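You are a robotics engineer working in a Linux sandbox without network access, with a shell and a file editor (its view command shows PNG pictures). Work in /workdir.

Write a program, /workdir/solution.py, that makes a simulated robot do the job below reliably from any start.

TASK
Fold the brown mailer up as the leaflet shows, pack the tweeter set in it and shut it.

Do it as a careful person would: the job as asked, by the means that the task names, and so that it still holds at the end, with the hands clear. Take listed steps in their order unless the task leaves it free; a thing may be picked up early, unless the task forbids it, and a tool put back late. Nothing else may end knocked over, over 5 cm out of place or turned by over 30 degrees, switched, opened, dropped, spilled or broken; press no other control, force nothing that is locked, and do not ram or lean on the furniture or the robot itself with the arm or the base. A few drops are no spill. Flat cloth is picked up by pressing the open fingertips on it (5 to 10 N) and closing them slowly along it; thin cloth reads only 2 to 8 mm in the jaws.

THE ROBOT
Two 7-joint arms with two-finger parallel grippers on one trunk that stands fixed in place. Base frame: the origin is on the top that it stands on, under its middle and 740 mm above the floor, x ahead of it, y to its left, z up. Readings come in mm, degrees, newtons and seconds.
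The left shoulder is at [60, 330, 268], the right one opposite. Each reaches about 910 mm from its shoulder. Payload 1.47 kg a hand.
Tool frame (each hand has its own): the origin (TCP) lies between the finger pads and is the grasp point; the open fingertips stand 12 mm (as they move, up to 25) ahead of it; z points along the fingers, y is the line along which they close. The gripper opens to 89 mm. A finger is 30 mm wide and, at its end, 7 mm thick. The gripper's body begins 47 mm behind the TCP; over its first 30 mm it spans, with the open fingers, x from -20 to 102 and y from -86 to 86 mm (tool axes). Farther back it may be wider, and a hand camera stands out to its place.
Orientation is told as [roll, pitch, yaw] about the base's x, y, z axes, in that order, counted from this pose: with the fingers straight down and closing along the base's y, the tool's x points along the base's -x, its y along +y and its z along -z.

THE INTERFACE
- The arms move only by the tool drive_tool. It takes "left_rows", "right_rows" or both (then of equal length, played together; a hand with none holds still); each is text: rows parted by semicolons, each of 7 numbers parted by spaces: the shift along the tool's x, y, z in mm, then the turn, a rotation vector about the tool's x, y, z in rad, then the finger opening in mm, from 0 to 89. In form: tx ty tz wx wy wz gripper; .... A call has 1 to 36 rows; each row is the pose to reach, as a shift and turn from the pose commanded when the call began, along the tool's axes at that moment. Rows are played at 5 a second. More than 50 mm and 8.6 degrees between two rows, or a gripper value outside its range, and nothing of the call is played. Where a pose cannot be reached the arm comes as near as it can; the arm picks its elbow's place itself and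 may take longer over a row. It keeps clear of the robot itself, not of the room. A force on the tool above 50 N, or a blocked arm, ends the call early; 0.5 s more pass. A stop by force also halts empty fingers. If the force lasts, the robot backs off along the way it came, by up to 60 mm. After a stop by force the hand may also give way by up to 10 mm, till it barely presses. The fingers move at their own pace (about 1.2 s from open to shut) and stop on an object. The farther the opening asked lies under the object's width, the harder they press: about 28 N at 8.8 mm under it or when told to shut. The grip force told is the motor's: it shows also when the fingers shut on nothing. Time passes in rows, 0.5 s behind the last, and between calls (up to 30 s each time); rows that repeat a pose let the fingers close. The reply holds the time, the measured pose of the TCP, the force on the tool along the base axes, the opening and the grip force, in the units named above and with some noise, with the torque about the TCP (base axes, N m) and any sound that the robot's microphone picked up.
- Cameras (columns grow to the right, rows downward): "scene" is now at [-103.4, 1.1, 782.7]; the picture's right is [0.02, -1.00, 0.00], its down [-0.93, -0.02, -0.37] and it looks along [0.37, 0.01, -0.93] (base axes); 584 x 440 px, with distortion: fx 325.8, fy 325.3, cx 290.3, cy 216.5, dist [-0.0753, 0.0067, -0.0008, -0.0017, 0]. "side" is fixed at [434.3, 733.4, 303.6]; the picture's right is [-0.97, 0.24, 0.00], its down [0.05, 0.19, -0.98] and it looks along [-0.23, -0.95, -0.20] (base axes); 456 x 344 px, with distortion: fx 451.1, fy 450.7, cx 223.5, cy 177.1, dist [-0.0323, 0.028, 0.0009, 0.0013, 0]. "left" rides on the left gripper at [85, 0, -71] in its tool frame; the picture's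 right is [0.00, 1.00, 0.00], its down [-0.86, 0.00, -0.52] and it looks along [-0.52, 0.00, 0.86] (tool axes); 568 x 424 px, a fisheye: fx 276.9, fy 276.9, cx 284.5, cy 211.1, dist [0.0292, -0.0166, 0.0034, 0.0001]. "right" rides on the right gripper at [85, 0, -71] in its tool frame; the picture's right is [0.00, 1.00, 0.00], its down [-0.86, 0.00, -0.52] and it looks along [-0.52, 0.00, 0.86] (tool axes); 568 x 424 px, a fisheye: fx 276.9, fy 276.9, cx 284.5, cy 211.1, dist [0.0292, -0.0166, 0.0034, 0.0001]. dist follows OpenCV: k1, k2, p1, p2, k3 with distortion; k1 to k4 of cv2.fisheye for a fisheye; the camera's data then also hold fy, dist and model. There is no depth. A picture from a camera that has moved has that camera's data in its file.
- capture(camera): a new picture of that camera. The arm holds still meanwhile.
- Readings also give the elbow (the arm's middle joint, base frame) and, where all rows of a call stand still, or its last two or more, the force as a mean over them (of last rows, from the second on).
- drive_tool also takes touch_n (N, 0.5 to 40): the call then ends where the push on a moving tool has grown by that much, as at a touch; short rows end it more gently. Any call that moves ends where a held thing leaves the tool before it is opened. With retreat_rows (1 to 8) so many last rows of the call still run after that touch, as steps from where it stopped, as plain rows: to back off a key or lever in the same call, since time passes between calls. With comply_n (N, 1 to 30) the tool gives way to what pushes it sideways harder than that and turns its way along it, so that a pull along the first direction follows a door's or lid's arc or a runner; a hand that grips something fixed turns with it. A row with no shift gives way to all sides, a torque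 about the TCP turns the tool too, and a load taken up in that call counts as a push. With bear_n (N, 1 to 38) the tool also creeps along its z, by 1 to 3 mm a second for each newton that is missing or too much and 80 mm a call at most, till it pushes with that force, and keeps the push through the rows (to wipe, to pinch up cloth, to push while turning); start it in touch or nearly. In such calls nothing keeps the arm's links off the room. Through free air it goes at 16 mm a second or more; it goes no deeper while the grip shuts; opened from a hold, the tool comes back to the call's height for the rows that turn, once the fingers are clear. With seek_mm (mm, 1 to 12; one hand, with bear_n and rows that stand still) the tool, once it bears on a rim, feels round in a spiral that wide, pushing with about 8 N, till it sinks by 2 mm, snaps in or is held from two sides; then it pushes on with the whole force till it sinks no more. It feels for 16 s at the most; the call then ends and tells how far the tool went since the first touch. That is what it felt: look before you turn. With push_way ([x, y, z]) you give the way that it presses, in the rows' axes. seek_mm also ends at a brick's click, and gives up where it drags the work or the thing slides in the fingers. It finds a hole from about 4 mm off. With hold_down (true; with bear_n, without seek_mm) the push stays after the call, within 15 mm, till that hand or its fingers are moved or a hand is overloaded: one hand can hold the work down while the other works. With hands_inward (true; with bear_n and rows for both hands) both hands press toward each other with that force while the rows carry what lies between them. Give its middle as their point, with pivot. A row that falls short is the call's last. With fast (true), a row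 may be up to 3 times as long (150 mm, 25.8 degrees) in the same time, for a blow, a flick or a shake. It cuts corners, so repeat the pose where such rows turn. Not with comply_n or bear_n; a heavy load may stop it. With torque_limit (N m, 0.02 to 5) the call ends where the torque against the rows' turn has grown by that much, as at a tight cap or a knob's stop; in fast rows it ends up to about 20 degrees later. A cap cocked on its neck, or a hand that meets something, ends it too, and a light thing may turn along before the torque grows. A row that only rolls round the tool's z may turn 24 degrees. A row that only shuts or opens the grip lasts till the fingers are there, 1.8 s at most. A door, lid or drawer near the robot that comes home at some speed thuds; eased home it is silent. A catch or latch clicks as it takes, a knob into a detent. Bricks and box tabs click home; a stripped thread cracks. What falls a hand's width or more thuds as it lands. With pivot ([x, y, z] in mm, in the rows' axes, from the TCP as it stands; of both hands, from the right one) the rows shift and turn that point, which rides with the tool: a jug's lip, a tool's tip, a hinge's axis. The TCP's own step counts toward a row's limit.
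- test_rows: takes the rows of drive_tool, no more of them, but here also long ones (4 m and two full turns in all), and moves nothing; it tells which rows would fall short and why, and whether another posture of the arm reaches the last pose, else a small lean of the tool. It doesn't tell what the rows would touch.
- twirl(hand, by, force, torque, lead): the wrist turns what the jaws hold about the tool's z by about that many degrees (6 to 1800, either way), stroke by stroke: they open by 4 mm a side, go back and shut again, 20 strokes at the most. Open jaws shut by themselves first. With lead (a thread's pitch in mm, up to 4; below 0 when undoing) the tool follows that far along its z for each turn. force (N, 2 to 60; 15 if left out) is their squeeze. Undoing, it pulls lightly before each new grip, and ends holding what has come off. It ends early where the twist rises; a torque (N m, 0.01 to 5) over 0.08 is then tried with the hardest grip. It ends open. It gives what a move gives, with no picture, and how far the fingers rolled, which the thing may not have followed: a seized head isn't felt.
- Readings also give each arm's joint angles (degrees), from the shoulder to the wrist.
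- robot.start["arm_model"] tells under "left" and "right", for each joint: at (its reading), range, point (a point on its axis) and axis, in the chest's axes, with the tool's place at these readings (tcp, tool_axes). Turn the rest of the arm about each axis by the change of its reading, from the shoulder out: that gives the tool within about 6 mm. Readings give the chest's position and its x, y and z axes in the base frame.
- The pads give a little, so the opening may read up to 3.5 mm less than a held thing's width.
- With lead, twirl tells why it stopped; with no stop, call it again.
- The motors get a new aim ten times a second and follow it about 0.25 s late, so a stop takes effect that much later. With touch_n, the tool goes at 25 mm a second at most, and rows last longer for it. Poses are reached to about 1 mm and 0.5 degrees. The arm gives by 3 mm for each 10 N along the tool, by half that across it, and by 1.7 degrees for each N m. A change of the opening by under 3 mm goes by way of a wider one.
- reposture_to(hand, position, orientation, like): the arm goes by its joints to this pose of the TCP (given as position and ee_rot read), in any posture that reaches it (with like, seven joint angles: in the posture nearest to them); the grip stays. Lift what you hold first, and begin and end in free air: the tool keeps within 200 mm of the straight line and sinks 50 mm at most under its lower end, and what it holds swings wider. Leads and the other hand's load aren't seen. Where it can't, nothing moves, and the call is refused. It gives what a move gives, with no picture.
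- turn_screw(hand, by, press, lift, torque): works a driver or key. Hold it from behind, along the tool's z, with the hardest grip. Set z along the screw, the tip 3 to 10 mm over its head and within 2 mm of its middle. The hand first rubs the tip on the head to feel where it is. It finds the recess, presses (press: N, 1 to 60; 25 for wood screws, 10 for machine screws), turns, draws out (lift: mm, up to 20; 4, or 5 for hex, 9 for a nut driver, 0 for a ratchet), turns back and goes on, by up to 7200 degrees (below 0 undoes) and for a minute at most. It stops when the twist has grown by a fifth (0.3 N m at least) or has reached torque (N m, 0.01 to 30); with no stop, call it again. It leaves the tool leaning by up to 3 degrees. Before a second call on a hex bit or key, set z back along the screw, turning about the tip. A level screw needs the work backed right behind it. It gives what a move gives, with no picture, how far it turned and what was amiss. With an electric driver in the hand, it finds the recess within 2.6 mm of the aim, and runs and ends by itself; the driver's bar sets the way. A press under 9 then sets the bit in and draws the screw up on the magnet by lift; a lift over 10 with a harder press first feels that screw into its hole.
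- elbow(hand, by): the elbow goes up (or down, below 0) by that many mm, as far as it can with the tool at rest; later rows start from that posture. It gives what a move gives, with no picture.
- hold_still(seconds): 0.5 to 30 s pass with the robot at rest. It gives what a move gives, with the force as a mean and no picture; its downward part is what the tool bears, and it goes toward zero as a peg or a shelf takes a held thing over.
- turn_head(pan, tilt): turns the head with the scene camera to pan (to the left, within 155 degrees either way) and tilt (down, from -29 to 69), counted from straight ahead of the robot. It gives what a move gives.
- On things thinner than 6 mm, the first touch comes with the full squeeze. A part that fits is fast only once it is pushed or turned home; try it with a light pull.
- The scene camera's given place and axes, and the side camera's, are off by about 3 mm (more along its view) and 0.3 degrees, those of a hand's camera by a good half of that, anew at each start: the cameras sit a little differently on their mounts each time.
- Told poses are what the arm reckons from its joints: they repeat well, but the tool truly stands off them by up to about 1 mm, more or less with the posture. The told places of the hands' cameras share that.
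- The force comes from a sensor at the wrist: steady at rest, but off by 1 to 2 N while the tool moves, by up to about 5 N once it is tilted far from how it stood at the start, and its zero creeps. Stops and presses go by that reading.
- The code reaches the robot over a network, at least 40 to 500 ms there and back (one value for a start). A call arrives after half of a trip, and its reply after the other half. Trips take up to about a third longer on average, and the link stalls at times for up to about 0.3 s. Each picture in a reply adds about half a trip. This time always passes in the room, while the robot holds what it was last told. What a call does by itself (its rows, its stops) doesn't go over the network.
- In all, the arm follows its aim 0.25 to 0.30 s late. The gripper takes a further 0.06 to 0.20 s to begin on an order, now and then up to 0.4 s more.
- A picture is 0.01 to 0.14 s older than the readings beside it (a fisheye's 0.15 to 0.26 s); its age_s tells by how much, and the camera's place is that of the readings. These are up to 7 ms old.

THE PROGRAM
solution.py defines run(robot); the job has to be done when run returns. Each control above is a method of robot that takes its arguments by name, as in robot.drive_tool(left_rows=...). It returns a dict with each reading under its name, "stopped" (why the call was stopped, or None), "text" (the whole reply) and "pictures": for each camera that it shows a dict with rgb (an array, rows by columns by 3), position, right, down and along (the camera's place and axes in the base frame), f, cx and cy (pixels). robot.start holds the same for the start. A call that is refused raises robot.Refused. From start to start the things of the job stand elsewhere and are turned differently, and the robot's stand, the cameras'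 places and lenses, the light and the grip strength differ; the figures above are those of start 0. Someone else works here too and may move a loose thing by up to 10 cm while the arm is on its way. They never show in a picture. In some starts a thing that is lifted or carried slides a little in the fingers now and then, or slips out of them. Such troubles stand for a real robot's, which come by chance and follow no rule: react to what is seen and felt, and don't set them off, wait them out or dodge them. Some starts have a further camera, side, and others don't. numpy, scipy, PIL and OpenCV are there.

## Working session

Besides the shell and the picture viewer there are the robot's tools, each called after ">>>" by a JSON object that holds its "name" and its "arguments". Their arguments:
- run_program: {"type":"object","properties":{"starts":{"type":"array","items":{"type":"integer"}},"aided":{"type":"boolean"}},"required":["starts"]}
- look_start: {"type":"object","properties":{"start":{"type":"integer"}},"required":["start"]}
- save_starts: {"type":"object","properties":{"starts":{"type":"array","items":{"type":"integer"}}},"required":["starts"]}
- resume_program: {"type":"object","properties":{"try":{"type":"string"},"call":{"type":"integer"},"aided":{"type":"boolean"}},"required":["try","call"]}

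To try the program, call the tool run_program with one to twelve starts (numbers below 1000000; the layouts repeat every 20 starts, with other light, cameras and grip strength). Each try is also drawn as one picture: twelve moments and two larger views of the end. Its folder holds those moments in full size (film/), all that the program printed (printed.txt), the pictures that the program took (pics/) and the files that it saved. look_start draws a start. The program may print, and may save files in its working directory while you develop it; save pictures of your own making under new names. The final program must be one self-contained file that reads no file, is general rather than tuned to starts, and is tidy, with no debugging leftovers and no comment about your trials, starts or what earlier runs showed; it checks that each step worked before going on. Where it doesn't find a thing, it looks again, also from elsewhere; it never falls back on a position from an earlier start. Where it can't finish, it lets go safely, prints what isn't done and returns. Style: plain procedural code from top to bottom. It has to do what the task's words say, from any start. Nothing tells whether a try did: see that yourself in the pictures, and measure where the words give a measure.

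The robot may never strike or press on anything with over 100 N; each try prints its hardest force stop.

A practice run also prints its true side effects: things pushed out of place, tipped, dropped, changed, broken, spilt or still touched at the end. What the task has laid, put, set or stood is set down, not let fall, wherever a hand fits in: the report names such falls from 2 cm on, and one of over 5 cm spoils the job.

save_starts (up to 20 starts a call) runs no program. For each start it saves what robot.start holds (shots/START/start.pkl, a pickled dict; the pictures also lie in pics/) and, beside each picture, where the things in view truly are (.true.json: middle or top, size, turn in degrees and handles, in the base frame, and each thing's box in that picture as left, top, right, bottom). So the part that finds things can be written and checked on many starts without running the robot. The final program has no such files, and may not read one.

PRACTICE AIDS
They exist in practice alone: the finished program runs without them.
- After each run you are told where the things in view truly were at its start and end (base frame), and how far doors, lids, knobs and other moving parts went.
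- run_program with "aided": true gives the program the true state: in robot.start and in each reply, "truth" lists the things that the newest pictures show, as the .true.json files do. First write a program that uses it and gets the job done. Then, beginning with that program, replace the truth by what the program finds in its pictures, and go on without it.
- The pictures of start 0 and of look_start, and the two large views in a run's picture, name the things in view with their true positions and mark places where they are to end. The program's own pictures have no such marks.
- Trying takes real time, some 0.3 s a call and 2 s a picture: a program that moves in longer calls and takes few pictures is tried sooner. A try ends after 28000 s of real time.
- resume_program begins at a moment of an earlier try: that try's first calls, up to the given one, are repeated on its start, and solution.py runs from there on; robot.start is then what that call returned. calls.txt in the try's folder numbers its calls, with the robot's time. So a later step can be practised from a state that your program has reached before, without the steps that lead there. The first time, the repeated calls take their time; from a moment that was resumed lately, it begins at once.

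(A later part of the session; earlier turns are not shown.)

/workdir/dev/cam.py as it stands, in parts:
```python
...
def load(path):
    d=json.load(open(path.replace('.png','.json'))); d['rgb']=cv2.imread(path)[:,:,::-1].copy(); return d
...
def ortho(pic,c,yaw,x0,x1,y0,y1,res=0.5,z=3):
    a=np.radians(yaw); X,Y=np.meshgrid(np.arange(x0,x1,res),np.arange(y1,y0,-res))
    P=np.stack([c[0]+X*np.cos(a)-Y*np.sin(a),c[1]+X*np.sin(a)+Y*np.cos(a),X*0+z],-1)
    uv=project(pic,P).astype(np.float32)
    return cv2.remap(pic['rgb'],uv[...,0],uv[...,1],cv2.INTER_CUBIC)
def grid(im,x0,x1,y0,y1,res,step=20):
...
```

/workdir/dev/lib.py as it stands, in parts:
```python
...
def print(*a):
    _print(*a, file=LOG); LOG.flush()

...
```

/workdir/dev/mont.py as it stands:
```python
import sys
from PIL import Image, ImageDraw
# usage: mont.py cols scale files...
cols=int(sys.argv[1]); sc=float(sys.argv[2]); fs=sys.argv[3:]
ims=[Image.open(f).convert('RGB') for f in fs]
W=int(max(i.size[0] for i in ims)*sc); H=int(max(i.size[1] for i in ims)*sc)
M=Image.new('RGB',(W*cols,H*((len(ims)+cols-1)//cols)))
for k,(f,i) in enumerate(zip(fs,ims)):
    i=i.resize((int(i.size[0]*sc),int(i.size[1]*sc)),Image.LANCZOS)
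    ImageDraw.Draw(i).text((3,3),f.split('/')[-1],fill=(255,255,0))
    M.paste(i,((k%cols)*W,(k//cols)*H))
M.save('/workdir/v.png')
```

>>> {"name": "run_program", "arguments": {"starts": [16], "aided": true}}

```text
start 16: the program ran to its end; ended at 85 s after 52 calls; force stops 0; side effects: none; picture: runs/011_start16/film.png
truly, at the start (base frame, mm): brown mailer middle [87.0, 169.0, 2.0], turned -88.0 degrees; tweeter set middle [215.0, -81.0, 19.0], turned -6.0 degrees; brown mailer inside top [91.0, 169.0, 3.0], turned -88.0 degrees; leaflet middle [468.0, 142.0, 133.0], turned -94.0 degrees; brown mailer right lid wing middle [257.0, 69.0, 2.0], turned to 0.0 degrees (shut 90.0, open 0.0); brown mailer tuck flap middle [329.0, 178.0, 2.0], turned to -0.0 degrees (shut 90.0, open 0.0); brown mailer lid middle [251.0, 175.0, 2.0], turned to -0.0 degrees (shut 90.0, open 0.0); brown mailer left lid wing middle [248.0, 281.0, 2.0], turned to 0.0 degrees (shut 90.0, open 0.0); tape dispenser middle [440.0, 680.0, 36.0], turned -75.0 degrees; brown mailer right back ear middle [173.0, 52.0, 2.0], turned to 0.0 degrees (shut 90.0, open 0.0); brown mailer left back ear middle [164.0, 292.0, 2.0], turned to 0.0 degrees (shut 90.0, open 0.0); brown mailer back wall middle [170.0, 172.0, 2.0], turned to -0.0 degrees (shut 90.0, open 0.0); brown mailer left inner wall middle [80.0, 353.0, 2.0], turned to 0.0 degrees (shut 90.0, open 0.0); brown mailer right outer wall middle [92.0, 44.0, 2.0], turned to -0.0 degrees (shut 90.0, open 0.0); brown mailer right wall top middle [93.0, 14.0, 2.0], turned to 0.0 degrees (shut 90.0, open 0.0); brown mailer left wall top middle [81.0, 324.0, 2.0], turned to 0.0 degrees (shut 90.0, open 0.0)
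truly, at the end (base frame, mm): brown mailer middle [103.0, 85.0, 2.0], turned -92.0 degrees; tweeter set middle [222.0, -95.0, 19.0], turned 0.0 degrees; brown mailer inside top [107.0, 85.0, 3.0], turned -92.0 degrees; brown mailer lid middle [267.0, 78.0, 2.0], turned to -0.0 degrees (shut 90.0, open 0.0); brown mailer back wall middle [186.0, 81.0, 2.0], turned to -0.0 degrees (shut 90.0, open 0.0); brown mailer right lid wing middle [264.0, -28.0, 2.0], turned to 0.1 degrees (shut 90.0, open 0.0); brown mailer tuck flap middle [345.0, 74.0, 2.0], turned to 0.1 degrees (shut 90.0, open 0.0); brown mailer left lid wing middle [273.0, 184.0, 2.0], turned to 0.1 degrees (shut 90.0, open 0.0); brown mailer right back ear middle [180.0, -38.0, 2.0], turned to 0.5 degrees (shut 90.0, open 0.0); brown mailer left back ear middle [190.0, 201.0, 2.0], turned to 0.1 degrees (shut 90.0, open 0.0); leaflet middle [468.0, 142.0, 133.0], turned -94.0 degrees; brown mailer right outer wall middle [98.0, -40.0, 2.0], turned to 0.1 degrees (shut 90.0, open 0.0); brown mailer left outer wall middle [108.0, 210.0, 2.0], turned to 0.0 degrees (shut 90.0, open 0.0); brown mailer right wall top middle [96.0, -70.0, 2.0], turned to 0.0 degrees (shut 90.0, open 0.0); brown mailer left wall top middle [110.0, 239.0, 2.0], turned to 0.0 degrees (shut 90.0, open 0.0); brown mailer front wall middle [20.0, 88.0, 2.0], turned to 0.0 degrees (shut 90.0, open 0.0)
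truly, parts that move: brown mailer right lid wing turns from 90 (shut) to 0 (open) degrees: 0 at the start, 0 to 0.1 on the way, 0.1 at the end; brown mailer tuck flap turns from 90 (shut) to 0 (open) degrees: -0 at the start, -0 to 0.1 on the way, 0.1 at the end; brown mailer lid turns from 90 (shut) to 0 (open) degrees: -0 at the start, -0 to -0 on the way, -0 at the end; brown mailer left lid wing turns from 90 (shut) to 0 (open) degrees: 0 at the start, 0 to 0.1 on the way, 0.1 at the end; brown mailer right back ear turns from 90 (shut) to 0 (open) degrees: 0 at the start, 0 to 0.7 on the way, 0.5 at the end; brown mailer left back ear turns from 90 (shut) to 0 (open) degrees: 0 at the start, 0 to 0.1 on the way, 0.1 at the end; brown mailer back wall turns from 90 (shut) to 0 (open) degrees: -0 at the start, -0 to 0.1 on the way, -0 at the end; brown mailer left inner wall turns from 90 (shut) to 0 (open) degrees: 0 at the start, 0 to 0 on the way, -0 at the end
```

```bash
cd /workdir; D=$(dev/last); sed 's/, 2.0] / /;s/tilt0//' $D/log.txt | grep -v stopped | cut -c1-150; python3 dev/mont.py 3 0.9 $(ls $D/pics/*.png | tail -n +5) $D/film/11*
```

```text
repose right [ 68.4  13.6  -0.  111.1   0.   55.2  49.6] [ 67.4  13.8   1.1 110.9  -0.6  55.4  50.1] [ 0.3  0.4 -0.3] None
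 drag [0, -120] 0 n=5  R tip=[137.8 161.    2.7] F=[-3.   0.1  4.8] | M=[87.0, 104.0 -94  rbe=0.5 | 
[0.01, 0.07, -0.07]
   expected [87. 49.] -88.0
repose right [ 65.6   3.4  -0.  124.4   0.   52.2  52.9] [ 60.6   3.6   5.1 124.2  -0.5  52.3  53.5] [ 0.2  0.6 -0.4] None
 drag [0, 0] 25 n=5  R tip=[ -1.6 166.1   3. ] F=[-1.2  0.3  4.7] | M=[87.0, 102.0 -94  rbe=0.6 | 
[-0.13, 0.0, -0.1]
   expected [97.5 33.3] -69.0
repose right [ 65.5   3.1  -0.  124.8   0.   52.1  34.5] [ 56.7   3.    8.9 124.9  -0.7  52.   35.3] [-0.2  0.   0.4] None
 drag [0, 0] 25 n=12  R tip=[ -5.1 166.    1.6] F=[-1.7 -0.3 10.8] | M=[88.0, 101.0 -93  rbe=0.5 | 
[-0.04, 0.06, -0.27]
   expected [97.5 31.4] -69.0
repose right [ 75.4  -0.9   0.  129.5   0.   51.4 -11.6] [ 52.1  -1.1  23.2 129.7   0.8  51.2 -12.1] [-0.4 -0.  -0.4] None
 drag [40, -40] 25 n=5  R tip=[ 36.6 126.    3.2] F=[-2.3 -1.6  4.9] | M=[103.0, 85.0 -92  rbe=0.5 | 
[-0.07, 0.06, -0.07]
   expected [133.   24.1] -67.99999999999999
repose right [ 83.8  -5.1   0.3 134.1   0.   50.9 -20.6] [ 80.8  -5.1   3.3 134.1   0.4  50.9 -20.9] [-0.3  0.4  0.1] None
 drag [0, 0] 15 n=5  R tip=[-1.5  0.1  3.1] F=[ 0.6 -0.3  7.2] | M=[103.0, 85.0 -92  rbe=0.5 | 
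[-0.11, 0.04, -0.2]
   expected [103.  85.] -77.0
repose left [ 75.4 -45.1   0.2 153.6   0.2  71.5  75.5] [ 72.5 -45.2   2.9 153.6   1.9  71.5  73.9] [-0.5  0.1 -0.1] None
repose left [ 55.3 -33.2   0.1 146.6   0.1  66.6  55.4] [ 53.4 -33.    1.8 146.4   1.   66.6  54.5] [ 0.1 -0.5  0.5] None
```

View /workdir/v.png

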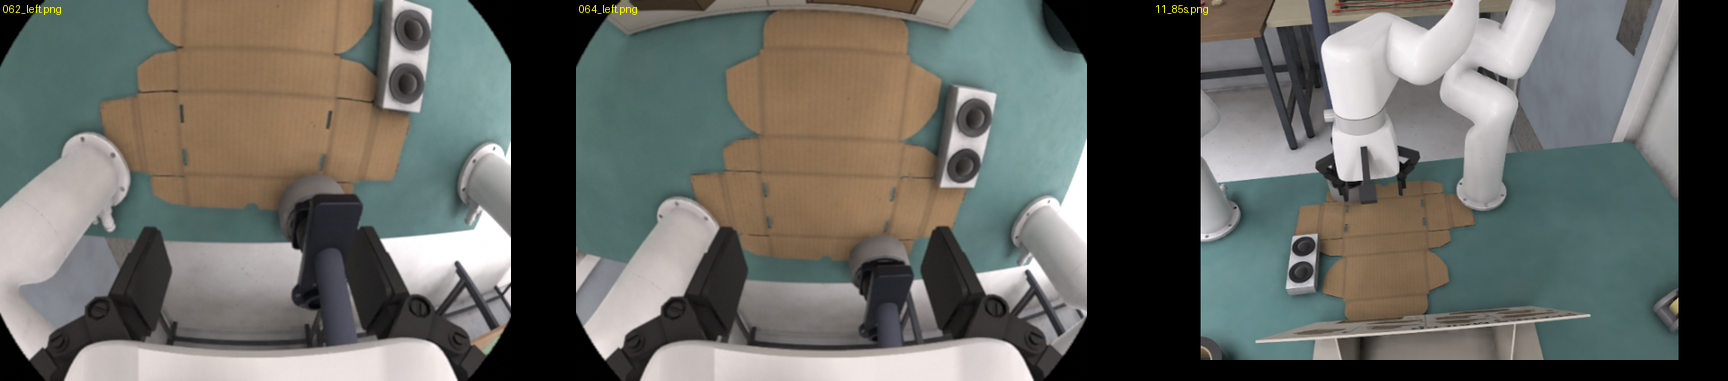

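```bash
cd /workdir; ls; ls dev runs; cat dev/lib.py; cat dev/kin.py; cat dev/cam.py; cat dev/mont.py
```

```text
dev
m0.png
m10.png
pics
runs
shots
solution.py
start0
v.png
v2.png
dev:
__pycache__
cam.py
kin.py
kin0.py
last
lib.py
mont.py
t1.py

runs:
002_start3
003_start4
004_start17
005_start17
006_start4
007_start4
008_start17
009_start17
010_start17
011_start16
import numpy as np, cv2, json, pickle
from scipy.spatial.transform import Rotation as Rot, Slerp
np.set_printoptions(suppress=True, precision=1, linewidth=160)
R0 = np.diag([-1.0, 1.0, -1.0])
HANDS = ("left", "right")
S = {}

def rot(axis, deg):
    v = np.eye(3)["xyz".index(axis)] if isinstance(axis, str) else np.asarray(axis, float) / np.linalg.norm(axis)
    return Rot.from_rotvec(v * np.radians(deg)).as_matrix()

def measured(hand):
    r = S["last"]
    return np.array(r[hand + "_position"], float), Rot.from_euler("xyz", r[hand + "_ee_rot"], degrees=True).as_matrix() @ R0

def begin(robot):
    S["robot"] = robot; S["last"] = robot.start; S["n"] = 0
    S["cmd"] = {h: measured(h) for h in HANDS}
    S["grip"] = {h: min(89, max(0, robot.start[h + "_grip_width"])) for h in HANDS}
    S["truth"] = {}
    note(robot.start)

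def note(r):
    S["last"] = r
    for t in r.get("truth", None) or []:
        if isinstance(t, dict): S["truth"][t["name"]] = t
    return r

def steps(p0, R0_, p1, R1, mm, deg):
    ang = np.degrees(Rot.from_matrix(R0_.T @ R1).magnitude())
    return max(1, int(np.ceil(max(np.linalg.norm(p1 - p0) / mm, ang / deg) - 1e-6)))

def expand(ways, mm=40, deg=8):
    """ways: {hand: [(p,R,g),...]} equal length; returns dense rows"""
    cur = {h: (S["cmd"][h][0], S["cmd"][h][1], S["grip"][h]) for h in ways}
    out = {h: [] for h in ways}
    for i in range(max(len(w) for w in ways.values())):
        nxt = {}
        for h, w in ways.items():
            p, R, g = w[min(i, len(w) - 1)]
            nxt[h] = (cur[h][0] if p is None else np.asarray(p, float), cur[h][1] if R is None else R, cur[h][2] if g is None else g)
        n = max(steps(*cur[h][:2], *nxt[h][:2], mm, deg) for h in ways)
        for h in ways:
            a, b = cur[h], nxt[h]
            w = Rot.from_matrix(a[1].T @ b[1]).as_rotvec()
            for k in range(1, n + 1):
                out[h].append((a[0] + (b[0] - a[0]) * k / n, a[1] @ Rot.from_rotvec(w * k / n).as_matrix(), a[2] + (b[2] - a[2]) * k / n))
        cur = nxt
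    return out

def rows_text(hand, rows):
    p0, Rc = S["cmd"][hand]
    return "; ".join("%.2f %.2f %.2f %.5f %.5f %.5f %.1f" % (*(Rc.T @ (p - p0)), *Rot.from_matrix(Rc.T @ R).as_rotvec(), min(89, max(0, g))) for p, R, g in rows)

def drive(ways, mm=40, deg=8, **kw):
    dense = expand(ways, mm, deg)
    n = len(next(iter(dense.values())))
    i = 0
    while i < n:
        j = min(n, i + 36)
        for h in dense:
            for k in range(i, j):
                if Rot.from_matrix(S["cmd"][h][1].T @ dense[h][k][1]).magnitude() > 2.8:
                    j = min(j, k); break
        before = dict(S["cmd"])
        args = {h + "_rows": rows_text(h, dense[h][i:j]) for h in dense}
        r = note(S["robot"].drive_tool(**args, **kw))
        S["n"] += 1
        for h in dense:
            p, R, g = dense[h][j - 1]
            S["grip"][h] = g
            S["cmd"][h] = (p, R)
            if r["stopped"] or "bear_n" in kw or "comply_n" in kw:
                pm, Rm = measured(h)
                moved = np.linalg.norm(p - before[h][0]) > 0.01 or "bear_n" in kw
                if moved:
                    f = Rm.T @ np.array(r[h + "_wrist_force"])
                    if "bear_n" in kw and not r["stopped"]:
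                        d = R[:, 2] @ (pm - p) - 0.3 * f[2]
                        S["cmd"][h] = (p + R[:, 2] * d, R)
                    else:
                        line = [before[h]] + [x[:2] for x in dense[h][i:j]]
                        best = None
                        for (a, Ra), (b, Rb) in zip(line, line[1:]):
                            t = np.clip((pm - a) @ (b - a) / ((b - a) @ (b - a) + 1e-9), 0, 1)
                            c = a + (b - a) * t
                            if best is None or np.linalg.norm(c - pm) < best[0]:
                                best = (np.linalg.norm(c - pm), c, Ra @ Rot.from_rotvec(Rot.from_matrix(Ra.T @ Rb).as_rotvec() * t).as_matrix())
                        S["cmd"][h] = best[1:]
            else:
                e = np.linalg.norm(measured(h)[0] - p)
                if e > 5: print("  !! off", h, measured(h)[0] - p, [(k, v) for k, v in r.items() if "short" in k or "note" in k], [l for l in r["text"].split("\n") if "short" in l or "reach" in l])
        if r["stopped"]:
            print("  stopped:", r["stopped"][:60])
            return r
        i = j
    return r

def go(hand, p=None, R=None, g=None, **kw):
    return drive({hand: [(p, R, g)]}, **kw)

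def down(yaw):
    return rot("z", yaw) @ R0

def show(tag=""):
    r = S["last"]
    print(tag, "t=%.1f" % r["t"], " ".join("%s p=%s r=%s F=%s g=%.1f" % (h[0], np.array(r[h + "_position"]), np.array(r[h + "_ee_rot"]), np.array(r[h + "_wrist_force"]), r[h + "_grip_width"]) for h in HANDS))

def snap(cam):
    r = S["robot"].capture(camera=cam)
    if "left_position" in r: note(r)
    else:
        for t in r.get("truth", None) or []: S["truth"][t["name"]] = t
    return r["pictures"][cam]

from kin import *
import io
LOG = open("log.txt", "w")
_print = print
def print(*a):
    _print(*a, file=LOG); LOG.flush()

def joints(hand):
    return np.array(S["last"][hand + "_joint angles"])

def repose(hand, p, R, q=None):
    p = np.asarray(p, float)
    if q is None: q, e = natural(hand, p, R)
    eul = Rot.from_matrix(R @ R0).as_euler("xyz", degrees=True)
    r = note(S["robot"].reposture_to(hand=hand, position=[float(v) for v in p], orientation=[float(v) for v in eul], like=[float(v) for v in q]))
    S["cmd"][hand] = (p, R) if np.linalg.norm(measured(hand)[0] - p) < 2 else measured(hand)
    print("repose", hand, q, joints(hand), measured(hand)[0] - p, r["stopped"])
    return r

def tip(g):
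    s = (g / 2 - 9) / 55
    return 12 + 55 * np.sqrt(1 - s * s) - 42.0

def axes(z, xhint):
    z = np.asarray(z, float) / np.linalg.norm(z)
    x = np.asarray(xhint, float); x = x - z * (x @ z); x /= np.linalg.norm(x)
    return np.column_stack([x, np.cross(z, x), z])

SHORT = {"front wall": "FW", "back wall": "BW", "left front ear": "lfe", "right front ear": "rfe", "left back ear": "lbe", "right back ear": "rbe", "left outer wall": "lo", "left wall top": "lt", "left inner wall": "li", "right outer wall": "ro", "right wall top": "rt", "right inner wall": "ri", "lid": "LID", "left lid wing": "lw", "right lid wing": "rw", "tuck flap": "TF"}
def angles():
    T = {t["name"]: t for t in S["last"].get("truth") or []}
    m = T.get("brown mailer")
    s = "" if not m else "M=%s %g tilt%g " % (m["centre"], m["yaw"], m["tilt"])
    return s + " ".join("%s=%g" % (v, T["brown mailer " + k]["now"]) for k, v in SHORT.items() if "brown mailer " + k in T and abs(T["brown mailer " + k]["now"]) > 0.4)

def true_frame():
    m = S["truth"]["brown mailer"]
    S["M"] = (np.array([*m["centre"][:2], 0.0]), rot("z", m["yaw"]))
def W(p): return S["M"][0] + S["M"][1] @ np.asarray(p, float)
def V(v): return S["M"][1] @ np.asarray(v, float)
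def Loc(p): return S["M"][1].T @ (np.asarray(p, float) - S["M"][0])
def tool(z, x): return axes(V(z), V(x))
def at(p, R, g=0, off=(0, 0, 0)):
    """pose with the fingertips' middle (plus off, tool axes) at mailer point p"""
    return W(p) - R @ (np.array([0, 0, tip(g)]) + off), R, g
def rep(tag="", hands=HANDS):
    r = S["last"]
    o = ""
    for h in hands:
        p, R = measured(h)
        o += " %s tip=%s F=%s" % (h[0].upper(), Loc(p + R[:, 2] * tip(r[h + "_grip_width"])), S["M"][1].T @ np.array(r[h + "_wrist_force"]))
    print("#%s" % S["robot_calls"]() if "robot_calls" in S else "", tag, o, "|", angles(), "|", r.get("sound", "") or "")

def sync(hand):
    r = drive({hand: [(None, None, None)]})
    S["cmd"][hand] = measured(hand)
def tiploc(h):
    p, R = measured(h)
    return Loc(p + R[:, 2] * tip(S["last"][h + "_grip_width"]))
def hold(h, p, R, n=10, g=0):
    go(h, *at(np.add(p, [0, 0, 15]), R, g))
    go(h, *at(np.add(p, [0, 0, -5]), R, g), touch_n=3, mm=2)
    way = [float(v) for v in R.T @ [0, 0, -1]]
    p0 = S["cmd"][h]
    drive({h: [(None, None, None)] * 5}, bear_n=n, hold_down=True, push_way=way)
    S["cmd"][h] = (np.r_[p0[0][:2], measured(h)[0][2] - 0.3 * n], p0[1])
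def still(h, n=3):
    return drive({h: [(None, None, None)] * n})
import numpy as np
from scipy.spatial.transform import Rotation as Rot
LO = np.array([-175, -116, -175, -3, -175, -95, -175.0])
HI = np.array([175, 118, 175, 181, 175, 178, 175.0])
LINKS = np.array([[0, 0, 0], [0, 0, 0], [0, 0, 293], [52.5, 0, 0], [-77.5, 0, 342.5], [0, 0, 0], [-76, 0, 97], [0, 0, 149.8]], float)
def fk(hand, q):
    s = -1.0 if hand == "left" else 1.0
    p = np.array([60.0, -330.0 * s, 268.0]); R = np.eye(3)
    pts = np.zeros((7, 3)); axs = np.zeros((7, 3)); frames=[]
    for j, a in enumerate(np.radians(q)):
        p = p + R @ LINKS[j]
        pts[j] = p
        if j % 2 == 0:
            c, n = np.cos(a * s), np.sin(a * s)
            axs[j] = R[:, 2] * s
            R = R @ np.array([[c, -n, 0], [n, c, 0], [0, 0, 1]])
        else:
            c, n = np.cos(a), np.sin(a)
            axs[j] = R[:, 1]
            R = R @ np.array([[c, 0, n], [0, 1, 0], [-n, 0, c]])
        frames.append(R)
    return p + R @ LINKS[7], R * [-1, -1, 1], pts, axs, frames
def ik(hand, p, R, q0, pull=0.3, iters=60):
    q = np.array(q0, float)
    for it in range(iters):
        p1, R1, pts, axs, _ = fk(hand, q)
        e = np.r_[(p - p1) / 300, Rot.from_matrix(R @ R1.T).as_rotvec()]
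        J = np.vstack([np.cross(axs, p1 - pts).T / 300, axs.T])
        Ji = J.T @ np.linalg.inv(J @ J.T + 1e-4 * np.eye(6))
        u = (q - (LO + HI) / 2) / ((HI - LO) / 2)
        g = -np.radians(q) * [0, 0, 1, 0, 0.3, 0, 0] - 3 * u ** 9
        dq = Ji @ e + (np.eye(7) - Ji @ J) @ g * (pull if it < iters - 8 else 0)
        dq *= min(1, 0.35 / (np.abs(dq).max() + 1e-9))
        q = np.clip(q + np.degrees(dq), LO + 1, HI - 1)
        if np.abs(dq).max() < 2e-4 and np.abs(e).max() < 1e-3: break
    return q, float(np.linalg.norm(e))
def natural(hand, p, R):
    s = -1.0 if hand == "left" else 1.0
    w = p - R[:, 2] * 247
    az = np.degrees(np.arctan2(w[1] + 330 * s, w[0] - 60)) * s
    best = None
    for q7 in (-120, 0, 120):
        q, e = ik(hand, p, R, [az, -15, 0, 125, 0, 70, q7])
        u = (q - (LO + HI) / 2) / ((HI - LO) / 2)
        c = e * 1000 + (q[2] / 90) ** 2 + 0.3 * (q[4] / 90) ** 2 + (u ** 8).sum()
        if best is None or c < best[0]: best = (c, q, e)
    return best[1], best[2]
import numpy as np, cv2, json
def load(path):
    d=json.load(open(path.replace('.png','.json'))); d['rgb']=cv2.imread(path)[:,:,::-1].copy(); return d
def project(pic,P):
    P=np.asarray(P,float); d=P-np.array(pic['position'],float)
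    x,y,z=d@np.array(pic['right']),d@np.array(pic['down']),d@np.array(pic['along'])
    k=list(pic.get('dist') or [0]*5); fy=pic.get('fy',pic['f'])
    if pic.get('model')=='fisheye':
        r=np.hypot(x,y)+1e-9; t=np.arctan2(r,z); t2=t*t
        s=t*(1+t2*(k[0]+t2*(k[1]+t2*(k[2]+t2*k[3]))))/r
        u,v=x*s,y*s; ok=t<1.25
    else:
        zz=np.maximum(z,1e-3); a,b=x/zz,y/zz; r2=a*a+b*b; g=1+r2*(k[0]+r2*(k[1]+r2*k[4]))
        u=a*g+2*k[2]*a*b+k[3]*(r2+2*a*a); v=b*g+k[2]*(r2+2*b*b)+2*k[3]*a*b; ok=(z>0)&(r2<2.0)
    return np.stack([np.where(ok,u*pic['f']+pic['cx'],-1e3),np.where(ok,v*fy+pic['cy'],-1e3)],-1)
def ortho(pic,c,yaw,x0,x1,y0,y1,res=0.5,z=3):
    a=np.radians(yaw); X,Y=np.meshgrid(np.arange(x0,x1,res),np.arange(y1,y0,-res))
    P=np.stack([c[0]+X*np.cos(a)-Y*np.sin(a),c[1]+X*np.sin(a)+Y*np.cos(a),X*0+z],-1)
    uv=project(pic,P).astype(np.float32)
    return cv2.remap(pic['rgb'],uv[...,0],uv[...,1],cv2.INTER_CUBIC)
def grid(im,x0,x1,y0,y1,res,step=20):
    im=im.copy()
    for x in np.arange(np.ceil(x0/step)*step,x1,step):
        cv2.putText(im,'%d'%x,(int((x-x0)/res)-10,12),0,0.35,(255,255,0))
        for y in np.arange(np.ceil(y0/step)*step,y1,step):
            cv2.circle(im,(int((x-x0)/res),int((y1-y)/res)),1,(255,0,0) if x and y else (0,0,255),-1)
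    for y in np.arange(np.ceil(y0/step)*step,y1,step):
        cv2.putText(im,'%d'%y,(0,int((y1-y)/res)+4),0,0.35,(255,255,0))
    return im
import sys
from PIL import Image, ImageDraw
# usage: mont.py cols scale files...
cols=int(sys.argv[1]); sc=float(sys.argv[2]); fs=sys.argv[3:]
ims=[Image.open(f).convert('RGB') for f in fs]
W=int(max(i.size[0] for i in ims)*sc); H=int(max(i.size[1] for i in ims)*sc)
M=Image.new('RGB',(W*cols,H*((len(ims)+cols-1)//cols)))
for k,(f,i) in enumerate(zip(fs,ims)):
    i=i.resize((int(i.size[0]*sc),int(i.size[1]*sc)),Image.LANCZOS)
    ImageDraw.Draw(i).text((3,3),f.split('/')[-1],fill=(255,255,0))
    M.paste(i,((k%cols)*W,(k//cols)*H))
M.save('/workdir/v.png')
```

View /workdir/start0/pics/000_scene.png

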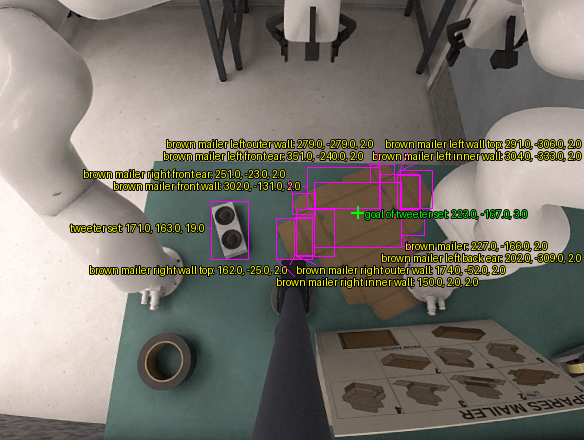

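```bash
cd /workdir; cat solution.py | head -60; python -c "
import json
for s in range(20):
    T=json.load(open(f'shots/{s}/pics/000_scene.true.json'))
    T=T if isinstance(T,list) else T.get('things',T)
    d={t['name']:t for t in T}
    import glob
    for f in glob.glob(f'shots/{s}/pics/*.true.json'):
        U=json.load(open(f)); U=U if isinstance(U,list) else U.get('things',U)
        for t in U: d.setdefault(t['name'],t)
    m=d.get('brown mailer'); w=d.get('tweeter set')
    print(s, m and (m['centre'],m['yaw']), w and (w['centre'],w['yaw']), [k for k in d if 'mailer' not in k and k!='tweeter set'])
"; nproc; free -g; python -c "import mujoco" 
```

```text
import sys; sys.path.insert(0,'/workdir/dev')
from lib import *
from lib import print
def drag(h,p,xdir,shift,turn,n,g=89):
    true_frame()
    R=tool([0,0,-1],xdir)
    go(h,S['cmd'][h][0]*[1,1,0]+[0,0,150])
    repose(h,*at([*p,150],R,g)[:2])
    go(h,*at([*p,15],R,g)); sync(h)
    go(h,*at([*p,-5],R,g),touch_n=3,mm=2)
    p0=S['cmd'][h][0]
    drive({h:[(None,None,None)]*4},bear_n=n)
    p0=S['cmd'][h][0]
    r=go(h,p0+[*shift,0],rot('z',turn)@R,bear_n=n,mm=6,deg=2); rep('drag %s %s n=%g'%(shift,turn,n),[h]); print(r[h+'_ft_torque'])
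    exp=(p0+[*shift,0])+rot('z',turn)@(S['M'][0]-p0); print('   expected',exp[:2],np.degrees(np.arctan2(S['M'][1][1,0],S['M'][1][0,0]))+turn)
    go(h,S['cmd'][h][0]+[0,0,60]); sync(h)
def run(robot):
    begin(robot); true_frame()
    go('left',[300,400,330])
    go('right',[300,-100,330])
    drag('right',[20,165],[-0.3,1,0],[0,-120],0,5)
    drag('right',[0,165],[-0.3,1,0],[0,0],25,5)
    drag('right',[0,165],[-0.7,1,0],[0,0],25,12)
    drag('right',[0,84],[-1,0,0],[40,-40],25,5)
    drag('right',[0,0],[-1,-0.3,0],[0,0],15,5)
    true_frame()
    go('right',[300,-250,330]); 
    R=axes([0,0,-1],[1,0,0]); 
    for p in ([0,60],[0,170]):
        repose('left',W([*p,230])-[40,0,0],R); snap('left')
0 ([227.0, -166.0, 2.0], 115.0) ([171.0, 163.0, 19.0], -160.0) []
1 ([199.0, -104.0, 2.0], 103.0) ([203.0, 166.0, 19.0], -177.0) []
2 ([188.0, -150.0, 2.0], 104.0) ([218.0, 144.0, 19.0], 36.0) []
3 ([140.0, -47.0, 2.0], 106.0) ([186.0, 316.0, 19.0], -46.0) []
4 ([279.0, -168.0, 2.0], 80.0) ([155.0, 154.0, 19.0], 138.0) []
5 ([239.0, -241.0, 2.0], 71.0) ([171.0, 118.0, 19.0], -99.0) []
6 ([216.0, -187.0, 2.0], 79.0) ([219.0, 189.0, 19.0], -170.0) []
7 ([246.0, -151.0, 2.0], 79.0) ([205.0, 242.0, 19.0], 65.0) []
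8 ([182.0, -96.0, 2.0], 61.0) ([261.0, 292.0, 19.0], -55.0) []
9 ([218.0, -128.0, 2.0], 109.0) ([257.0, 106.0, 19.0], 138.0) []
10 ([244.0, -150.0, 2.0], 95.0) ([102.0, 132.0, 19.0], 167.0) []
11 ([211.0, -103.0, 2.0], 53.0) ([241.0, 297.0, 19.0], 5.0) []
12 ([186.0, -151.0, 2.0], 68.0) ([174.0, 192.0, 19.0], 147.0) []
13 ([176.0, -135.0, 2.0], 76.0) ([132.0, 129.0, 19.0], 95.0) []
14 ([258.0, -87.0, 2.0], 60.0) ([203.0, 208.0, 19.0], -177.0) []
15 ([35.0, 170.0, 2.0], -91.0) ([220.0, -44.0, 19.0], -104.0) ['leaflet', 'tape dispenser', 'duct tape']
16 ([87.0, 169.0, 2.0], -88.0) ([215.0, -81.0, 19.0], -6.0) ['leaflet', 'tape dispenser']
17 ([239.0, -21.0, 2.0], 84.0) ([268.0, 317.0, 19.0], -68.0) []
18 ([239.0, -101.0, 2.0], 127.0) ([231.0, 143.0, 19.0], 127.0) []
19 ([147.0, -83.0, 2.0], 100.0) ([0.0, 153.0, 19.0], 118.0) []
2
               total        used        free      shared  buff/cache   available
Mem:               3           0           3           0           0           3
Swap:              0           0           0
```

View /workdir/runs/011_start16/pics/064_left.png

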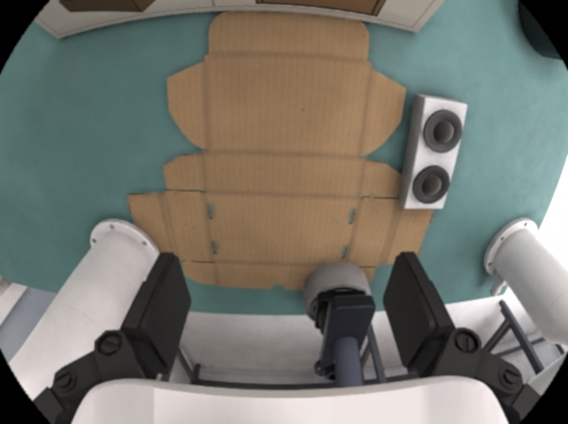

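```bash
cd /workdir; python -c "import mujoco; print(mujoco.__version__)" 2>&1; pip list 2>/dev/null | head -60; which gcc g++ cc
cat > dev/t2.py <<'E'
import sys; sys.path.insert(0,'dev')
from cam import *
from PIL import Image
p=load('runs/011_start16/pics/064_left.png')
im=ortho(p,(103,85),-92,-230,230,-130,290,0.45)
Image.fromarray(grid(im,-230,230,-130,290,0.45)).save('v.png')
E
python dev/t2.py
```

```text
3.10.0which: no gcc in (/usr/local/sbin:/usr/local/bin:/usr/sbin:/usr/bin:/sbin:/bin)
which: no g++ in (/usr/local/sbin:/usr/local/bin:/usr/sbin:/usr/bin:/sbin:/bin)
which: no cc in (/usr/local/sbin:/usr/local/bin:/usr/sbin:/usr/bin:/sbin:/bin)
```

View /workdir/v.png

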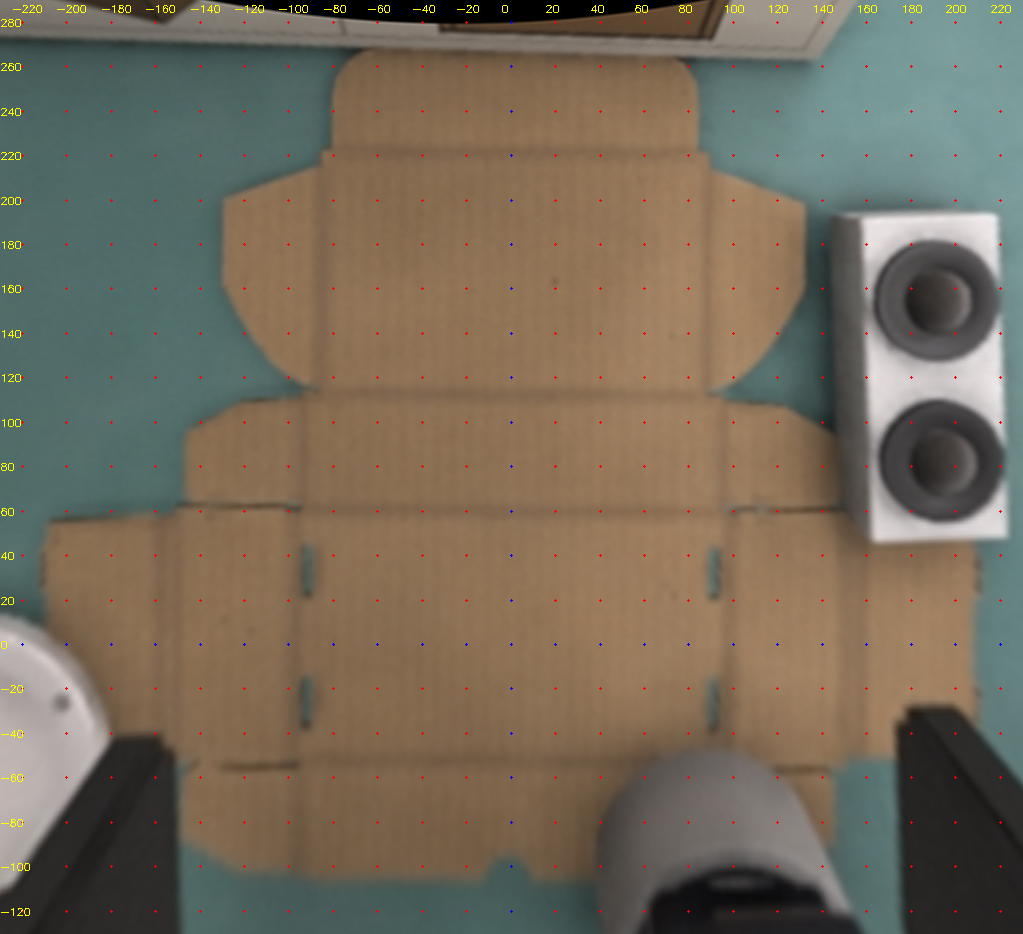

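```bash
cd /workdir; ls runs/010_start17 runs/009_start17; cut -c1-220 runs/010_start17/log.txt | head -40; echo; cut -c1-200 runs/011_start16/log.txt | head -20; cat runs/010_start17/printed.txt | head; ls runs/010_start17/film | head -20
```

```text
runs/009_start17:
calls.txt
film
film.png
log.txt
pics
printed.txt
solution.py

runs/010_start17:
calls.txt
film
film.png
log.txt
pics
printed.txt
solution.py
repose left [ 54.7 -41.2  -4.5 159.2  19.5  46.1  33.3] [ 53.3 -41.   -3.  159.   20.7  46.5  32.1] [ 0.  -0.2 -0.1] None
repose right [ 34.7 -11.4   2.7 129.7   0.6  61.6 133. ] [ 30.2 -11.4   6.9 129.8   1.7  61.5 132. ] [0.1 0.4 0. ] None
  stopped: stopped in row 10 (left hand): the force on the tool changed
 hold  L tip=[44.6 11.8  3.3] F=[ 8.3  6.3 30.3] R tip=[ -44.5 -150.   200.1] F=[-0.4 -0.  -0.2] | M=[240.0, -21.0, 2.0] 84 tilt0  | 
===== back
  stopped: stopped in row 22 (right hand): the force on the tool change
z -0.0411634197558044
y -109 [ -44.4 -110.1    0.5] [ 0.5 -1.8  1.8] [ 5.3  5.1 28.2] M=[240.0, -22.0, 2.0] 84 tilt0 
y -107 [ -44.6 -109.4    0.5] [ 1.  -3.5  0.9] [ 5.4  5.  28.2] M=[240.0, -22.0, 2.0] 84 tilt0 
y -105 [ -44.8 -108.7    0.7] [-0.3 -7.4 -0.7] [ 5.3  4.8 28.2] M=[240.0, -22.0, 2.0] 84 tilt0 
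y -104 [ -45.2 -108.4    0.8] [-0.3 -7.9 -0.8] [ 5.8  5.2 28.6] M=[239.0, -22.0, 2.0] 84 tilt0 
  !! off right [ 4.9 -0.9  0.9] [] []
y -103 [ -45.3 -108.2    0.8] [-1.9 -8.9 -0.9] [ 6.3  5.6 28.9] M=[239.0, -22.0, 2.0] 84 tilt0 
  !! off right [ 5.6 -1.3  1.2] [] []
y -102 [ -45.5 -108.     1.1] [-2.1 -9.8 -0.7] [ 5.9  5.7 28.8] M=[239.0, -22.0, 2.0] 84 tilt0 FW=0.7
  !! off right [ 5.7 -2.   1.8] [] []
y -101 [ -46.2 -107.2    1.6] [ -3.  -10.5  -0.2] [ 5.6  6.  28.7] M=[239.0, -22.0, 2.0] 84 tilt0 FW=1.2
  !! off right [ 6.3 -2.3  1.9] [] []
y -100 [ -46.4 -106.8    1.7] [ -3.2 -12.2  -0.9] [ 5.7  6.2 28.8] M=[239.0, -22.0, 2.0] 83 tilt0 FW=1.3
  !! off right [ 7.  -2.6  1.8] [] []
y -99 [ -46.7 -106.6    1.6] [ -3.3 -12.6  -0.2] [ 5.6  6.2 28.8] M=[239.0, -22.0, 2.0] 83 tilt0 FW=1.2
  !! off right [ 6.1 -2.9  1. ] [] []
arc 12 [ -47.  -104.8    9.7] [ -4.7 -13.3  -1.2] [ 5.4  6.5 29. ] M=[238.0, -22.0, 2.0] 83 tilt0 FW=9.9
  !! off right [ 6.1 -3.1  0.2] [] []
arc 24 [ -47.3 -102.1   17.3] [ -5.7 -13.2  -1.2] [ 5.7  7.3 29. ] M=[237.0, -22.0, 2.0] 83 tilt0 FW=18.3
  !! off right [ 6.2 -2.6  2.4] [] []
arc 40 [-46.8 -95.9  29.5] [ -5.8 -12.4   2.2] [ 5.3  7.5 28.9] M=[237.0, -22.0, 2.0] 83 tilt0 FW=32.6
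back [ -45.  -125.3   34.8] [-0.1  0.2 -0.5] [ 5.   7.3 28.7] M=[237.0, -22.0, 2.0] 83 tilt0 FW=10.5
low [ -44.6 -125.4    9. ] [ 0.1  0.3 -0.5] [ 4.9  7.  28.5] M=[237.0, -23.0, 2.0] 83 tilt0 FW=10.5
  !! off right [ 5.3 -0.7  1.5] [] []
  !! off right [ 5.3 -0.7  1.5] [] []
a=10 [ -44.9 -103.7   10.3] [-1.2 -7.   0.3] [ 4.6  6.9 28.2] M=[238.0, -23.0, 2.0] 83 tilt0 FW=12.5
  !! off right [ 5.3 -0.9  0.8] [] []
  !! off right [ 5.  -0.9  1.2] [] []
a=45 [-45.2 -92.6  31.1] [-1.2 -7.1 -0.2] [ 4.4  6.9 28.3] M=[237.0, -23.0, 2.0] 83 tilt0 FW=39
  !! off right [ 6.4 -0.7  3.8] [] []
  !! off right [ 6.2 -0.7  3.9] [] []
a=75 [-44.9 -75.2  45.4] [-2.9 -7.9  5.9] [ 4.9  7.1 30.9] M=[237.0, -23.0, 2.0] 83 tilt0 FW=63.9
  !! off right [ 5.3 -0.3  2.7] [] []
  !! off right [ 4.8 -0.2  2.8] [] []

repose right [ 68.4  13.6  -0.  111.1   0.   55.2  49.6] [ 67.4  13.8   1.1 110.9  -0.6  55.4  50.1] [ 0.3  0.4 -0.3] None
  stopped: stopped in row 8 (right hand): the force on the tool changed
 drag [0, -120] 0 n=5  R tip=[137.8 161.    2.7] F=[-3.   0.1  4.8] | M=[87.0, 104.0, 2.0] -94 tilt0 rbe=0.5 | 
[0.01, 0.07, -0.07]
   expected [87. 49.] -88.0
repose right [ 65.6   3.4  -0.  124.4   0.   52.2  52.9] [ 60.6   3.6   5.1 124.2  -0.5  52.3  53.5] [ 0.2  0.6 -0.4] None
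  stopped: stopped in row 8 (right hand): the force on the tool changed
 drag [0, 0] 25 n=5  R tip=[ -1.6 166.1   3. ] F=[-1.2  0.3  4.7] | M=[87.0, 102.0, 2.0] -94 tilt0 rbe=0.6 | 
[-0.13, 0.0, -0.1]
   expected [97.5 33.3] -69.0
repose right [ 65.5   3.1  -0.  124.8   0.   52.1  34.5] [ 56.7   3.    8.9 124.9  -0.7  52.   35.3] [-0.2  0.   0.4] None
  stopped: stopped in row 8 (right hand): the force on the tool changed
 drag [0, 0] 25 n=12  R tip=[ -5.1 166.    1.6] F=[-1.7 -0.3 10.8] | M=[88.0, 101.0, 2.0] -93 tilt0 rbe=0.5 | 
[-0.04, 0.06, -0.27]
   expected [97.5 31.4] -69.0
  stopped: stopped in row 2 (right hand): the held thing left the tool;
repose right [ 75.4  -0.9   0.  129.5   0.   51.4 -11.6] [ 52.1  -1.1  23.2 129.7   0.8  51.2 -12.1] [-0.4 -0.  -0.4] None
  stopped: stopped in row 8 (right hand): the force on the tool changed
 drag [40, -40] 25 n=5  R tip=[ 36.6 126.    3.2] F=[-2.3 -1.6  4.9] | M=[103.0, 85.0, 2.0] -92 tilt0 rbe=0.5 | 
[-0.07, 0.06, -0.07]
00_0s.png
01_12s.png
02_25s.png
03_31s.png
04_42s.png
05_53s.png
06_65s.png
07_91s.png
08_103s.png
09_111s.png
10_127s.png
11_144s.png
```

```bash
cd /workdir; for g in osmesa egl glfw; do MUJOCO_GL=$g timeout 30 python -c "
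import mujoco
m=mujoco.MjModel.from_xml_string('<mujoco><worldbody><geom size=\"1\"/></worldbody></mujoco>')
r=mujoco.Renderer(m,100,100); print('ok')" 2>&1 | tail -1 | cut -c1-150; done; python -c "import matplotlib; print(matplotlib.__version__)" 2>&1 | tail -1;  python -c "import numba" 2>&1 | tail -1
```

```text
AttributeError: 'NoneType' object has no attribute 'glGetError'
AttributeError: 'NoneType' object has no attribute 'eglQueryString'
mujoco.FatalError: an OpenGL platform library has not been loaded into this process, this most likely means that a valid OpenGL context has not been c
ModuleNotFoundError: No module named 'matplotlib'
ModuleNotFoundError: No module named 'numba'
```

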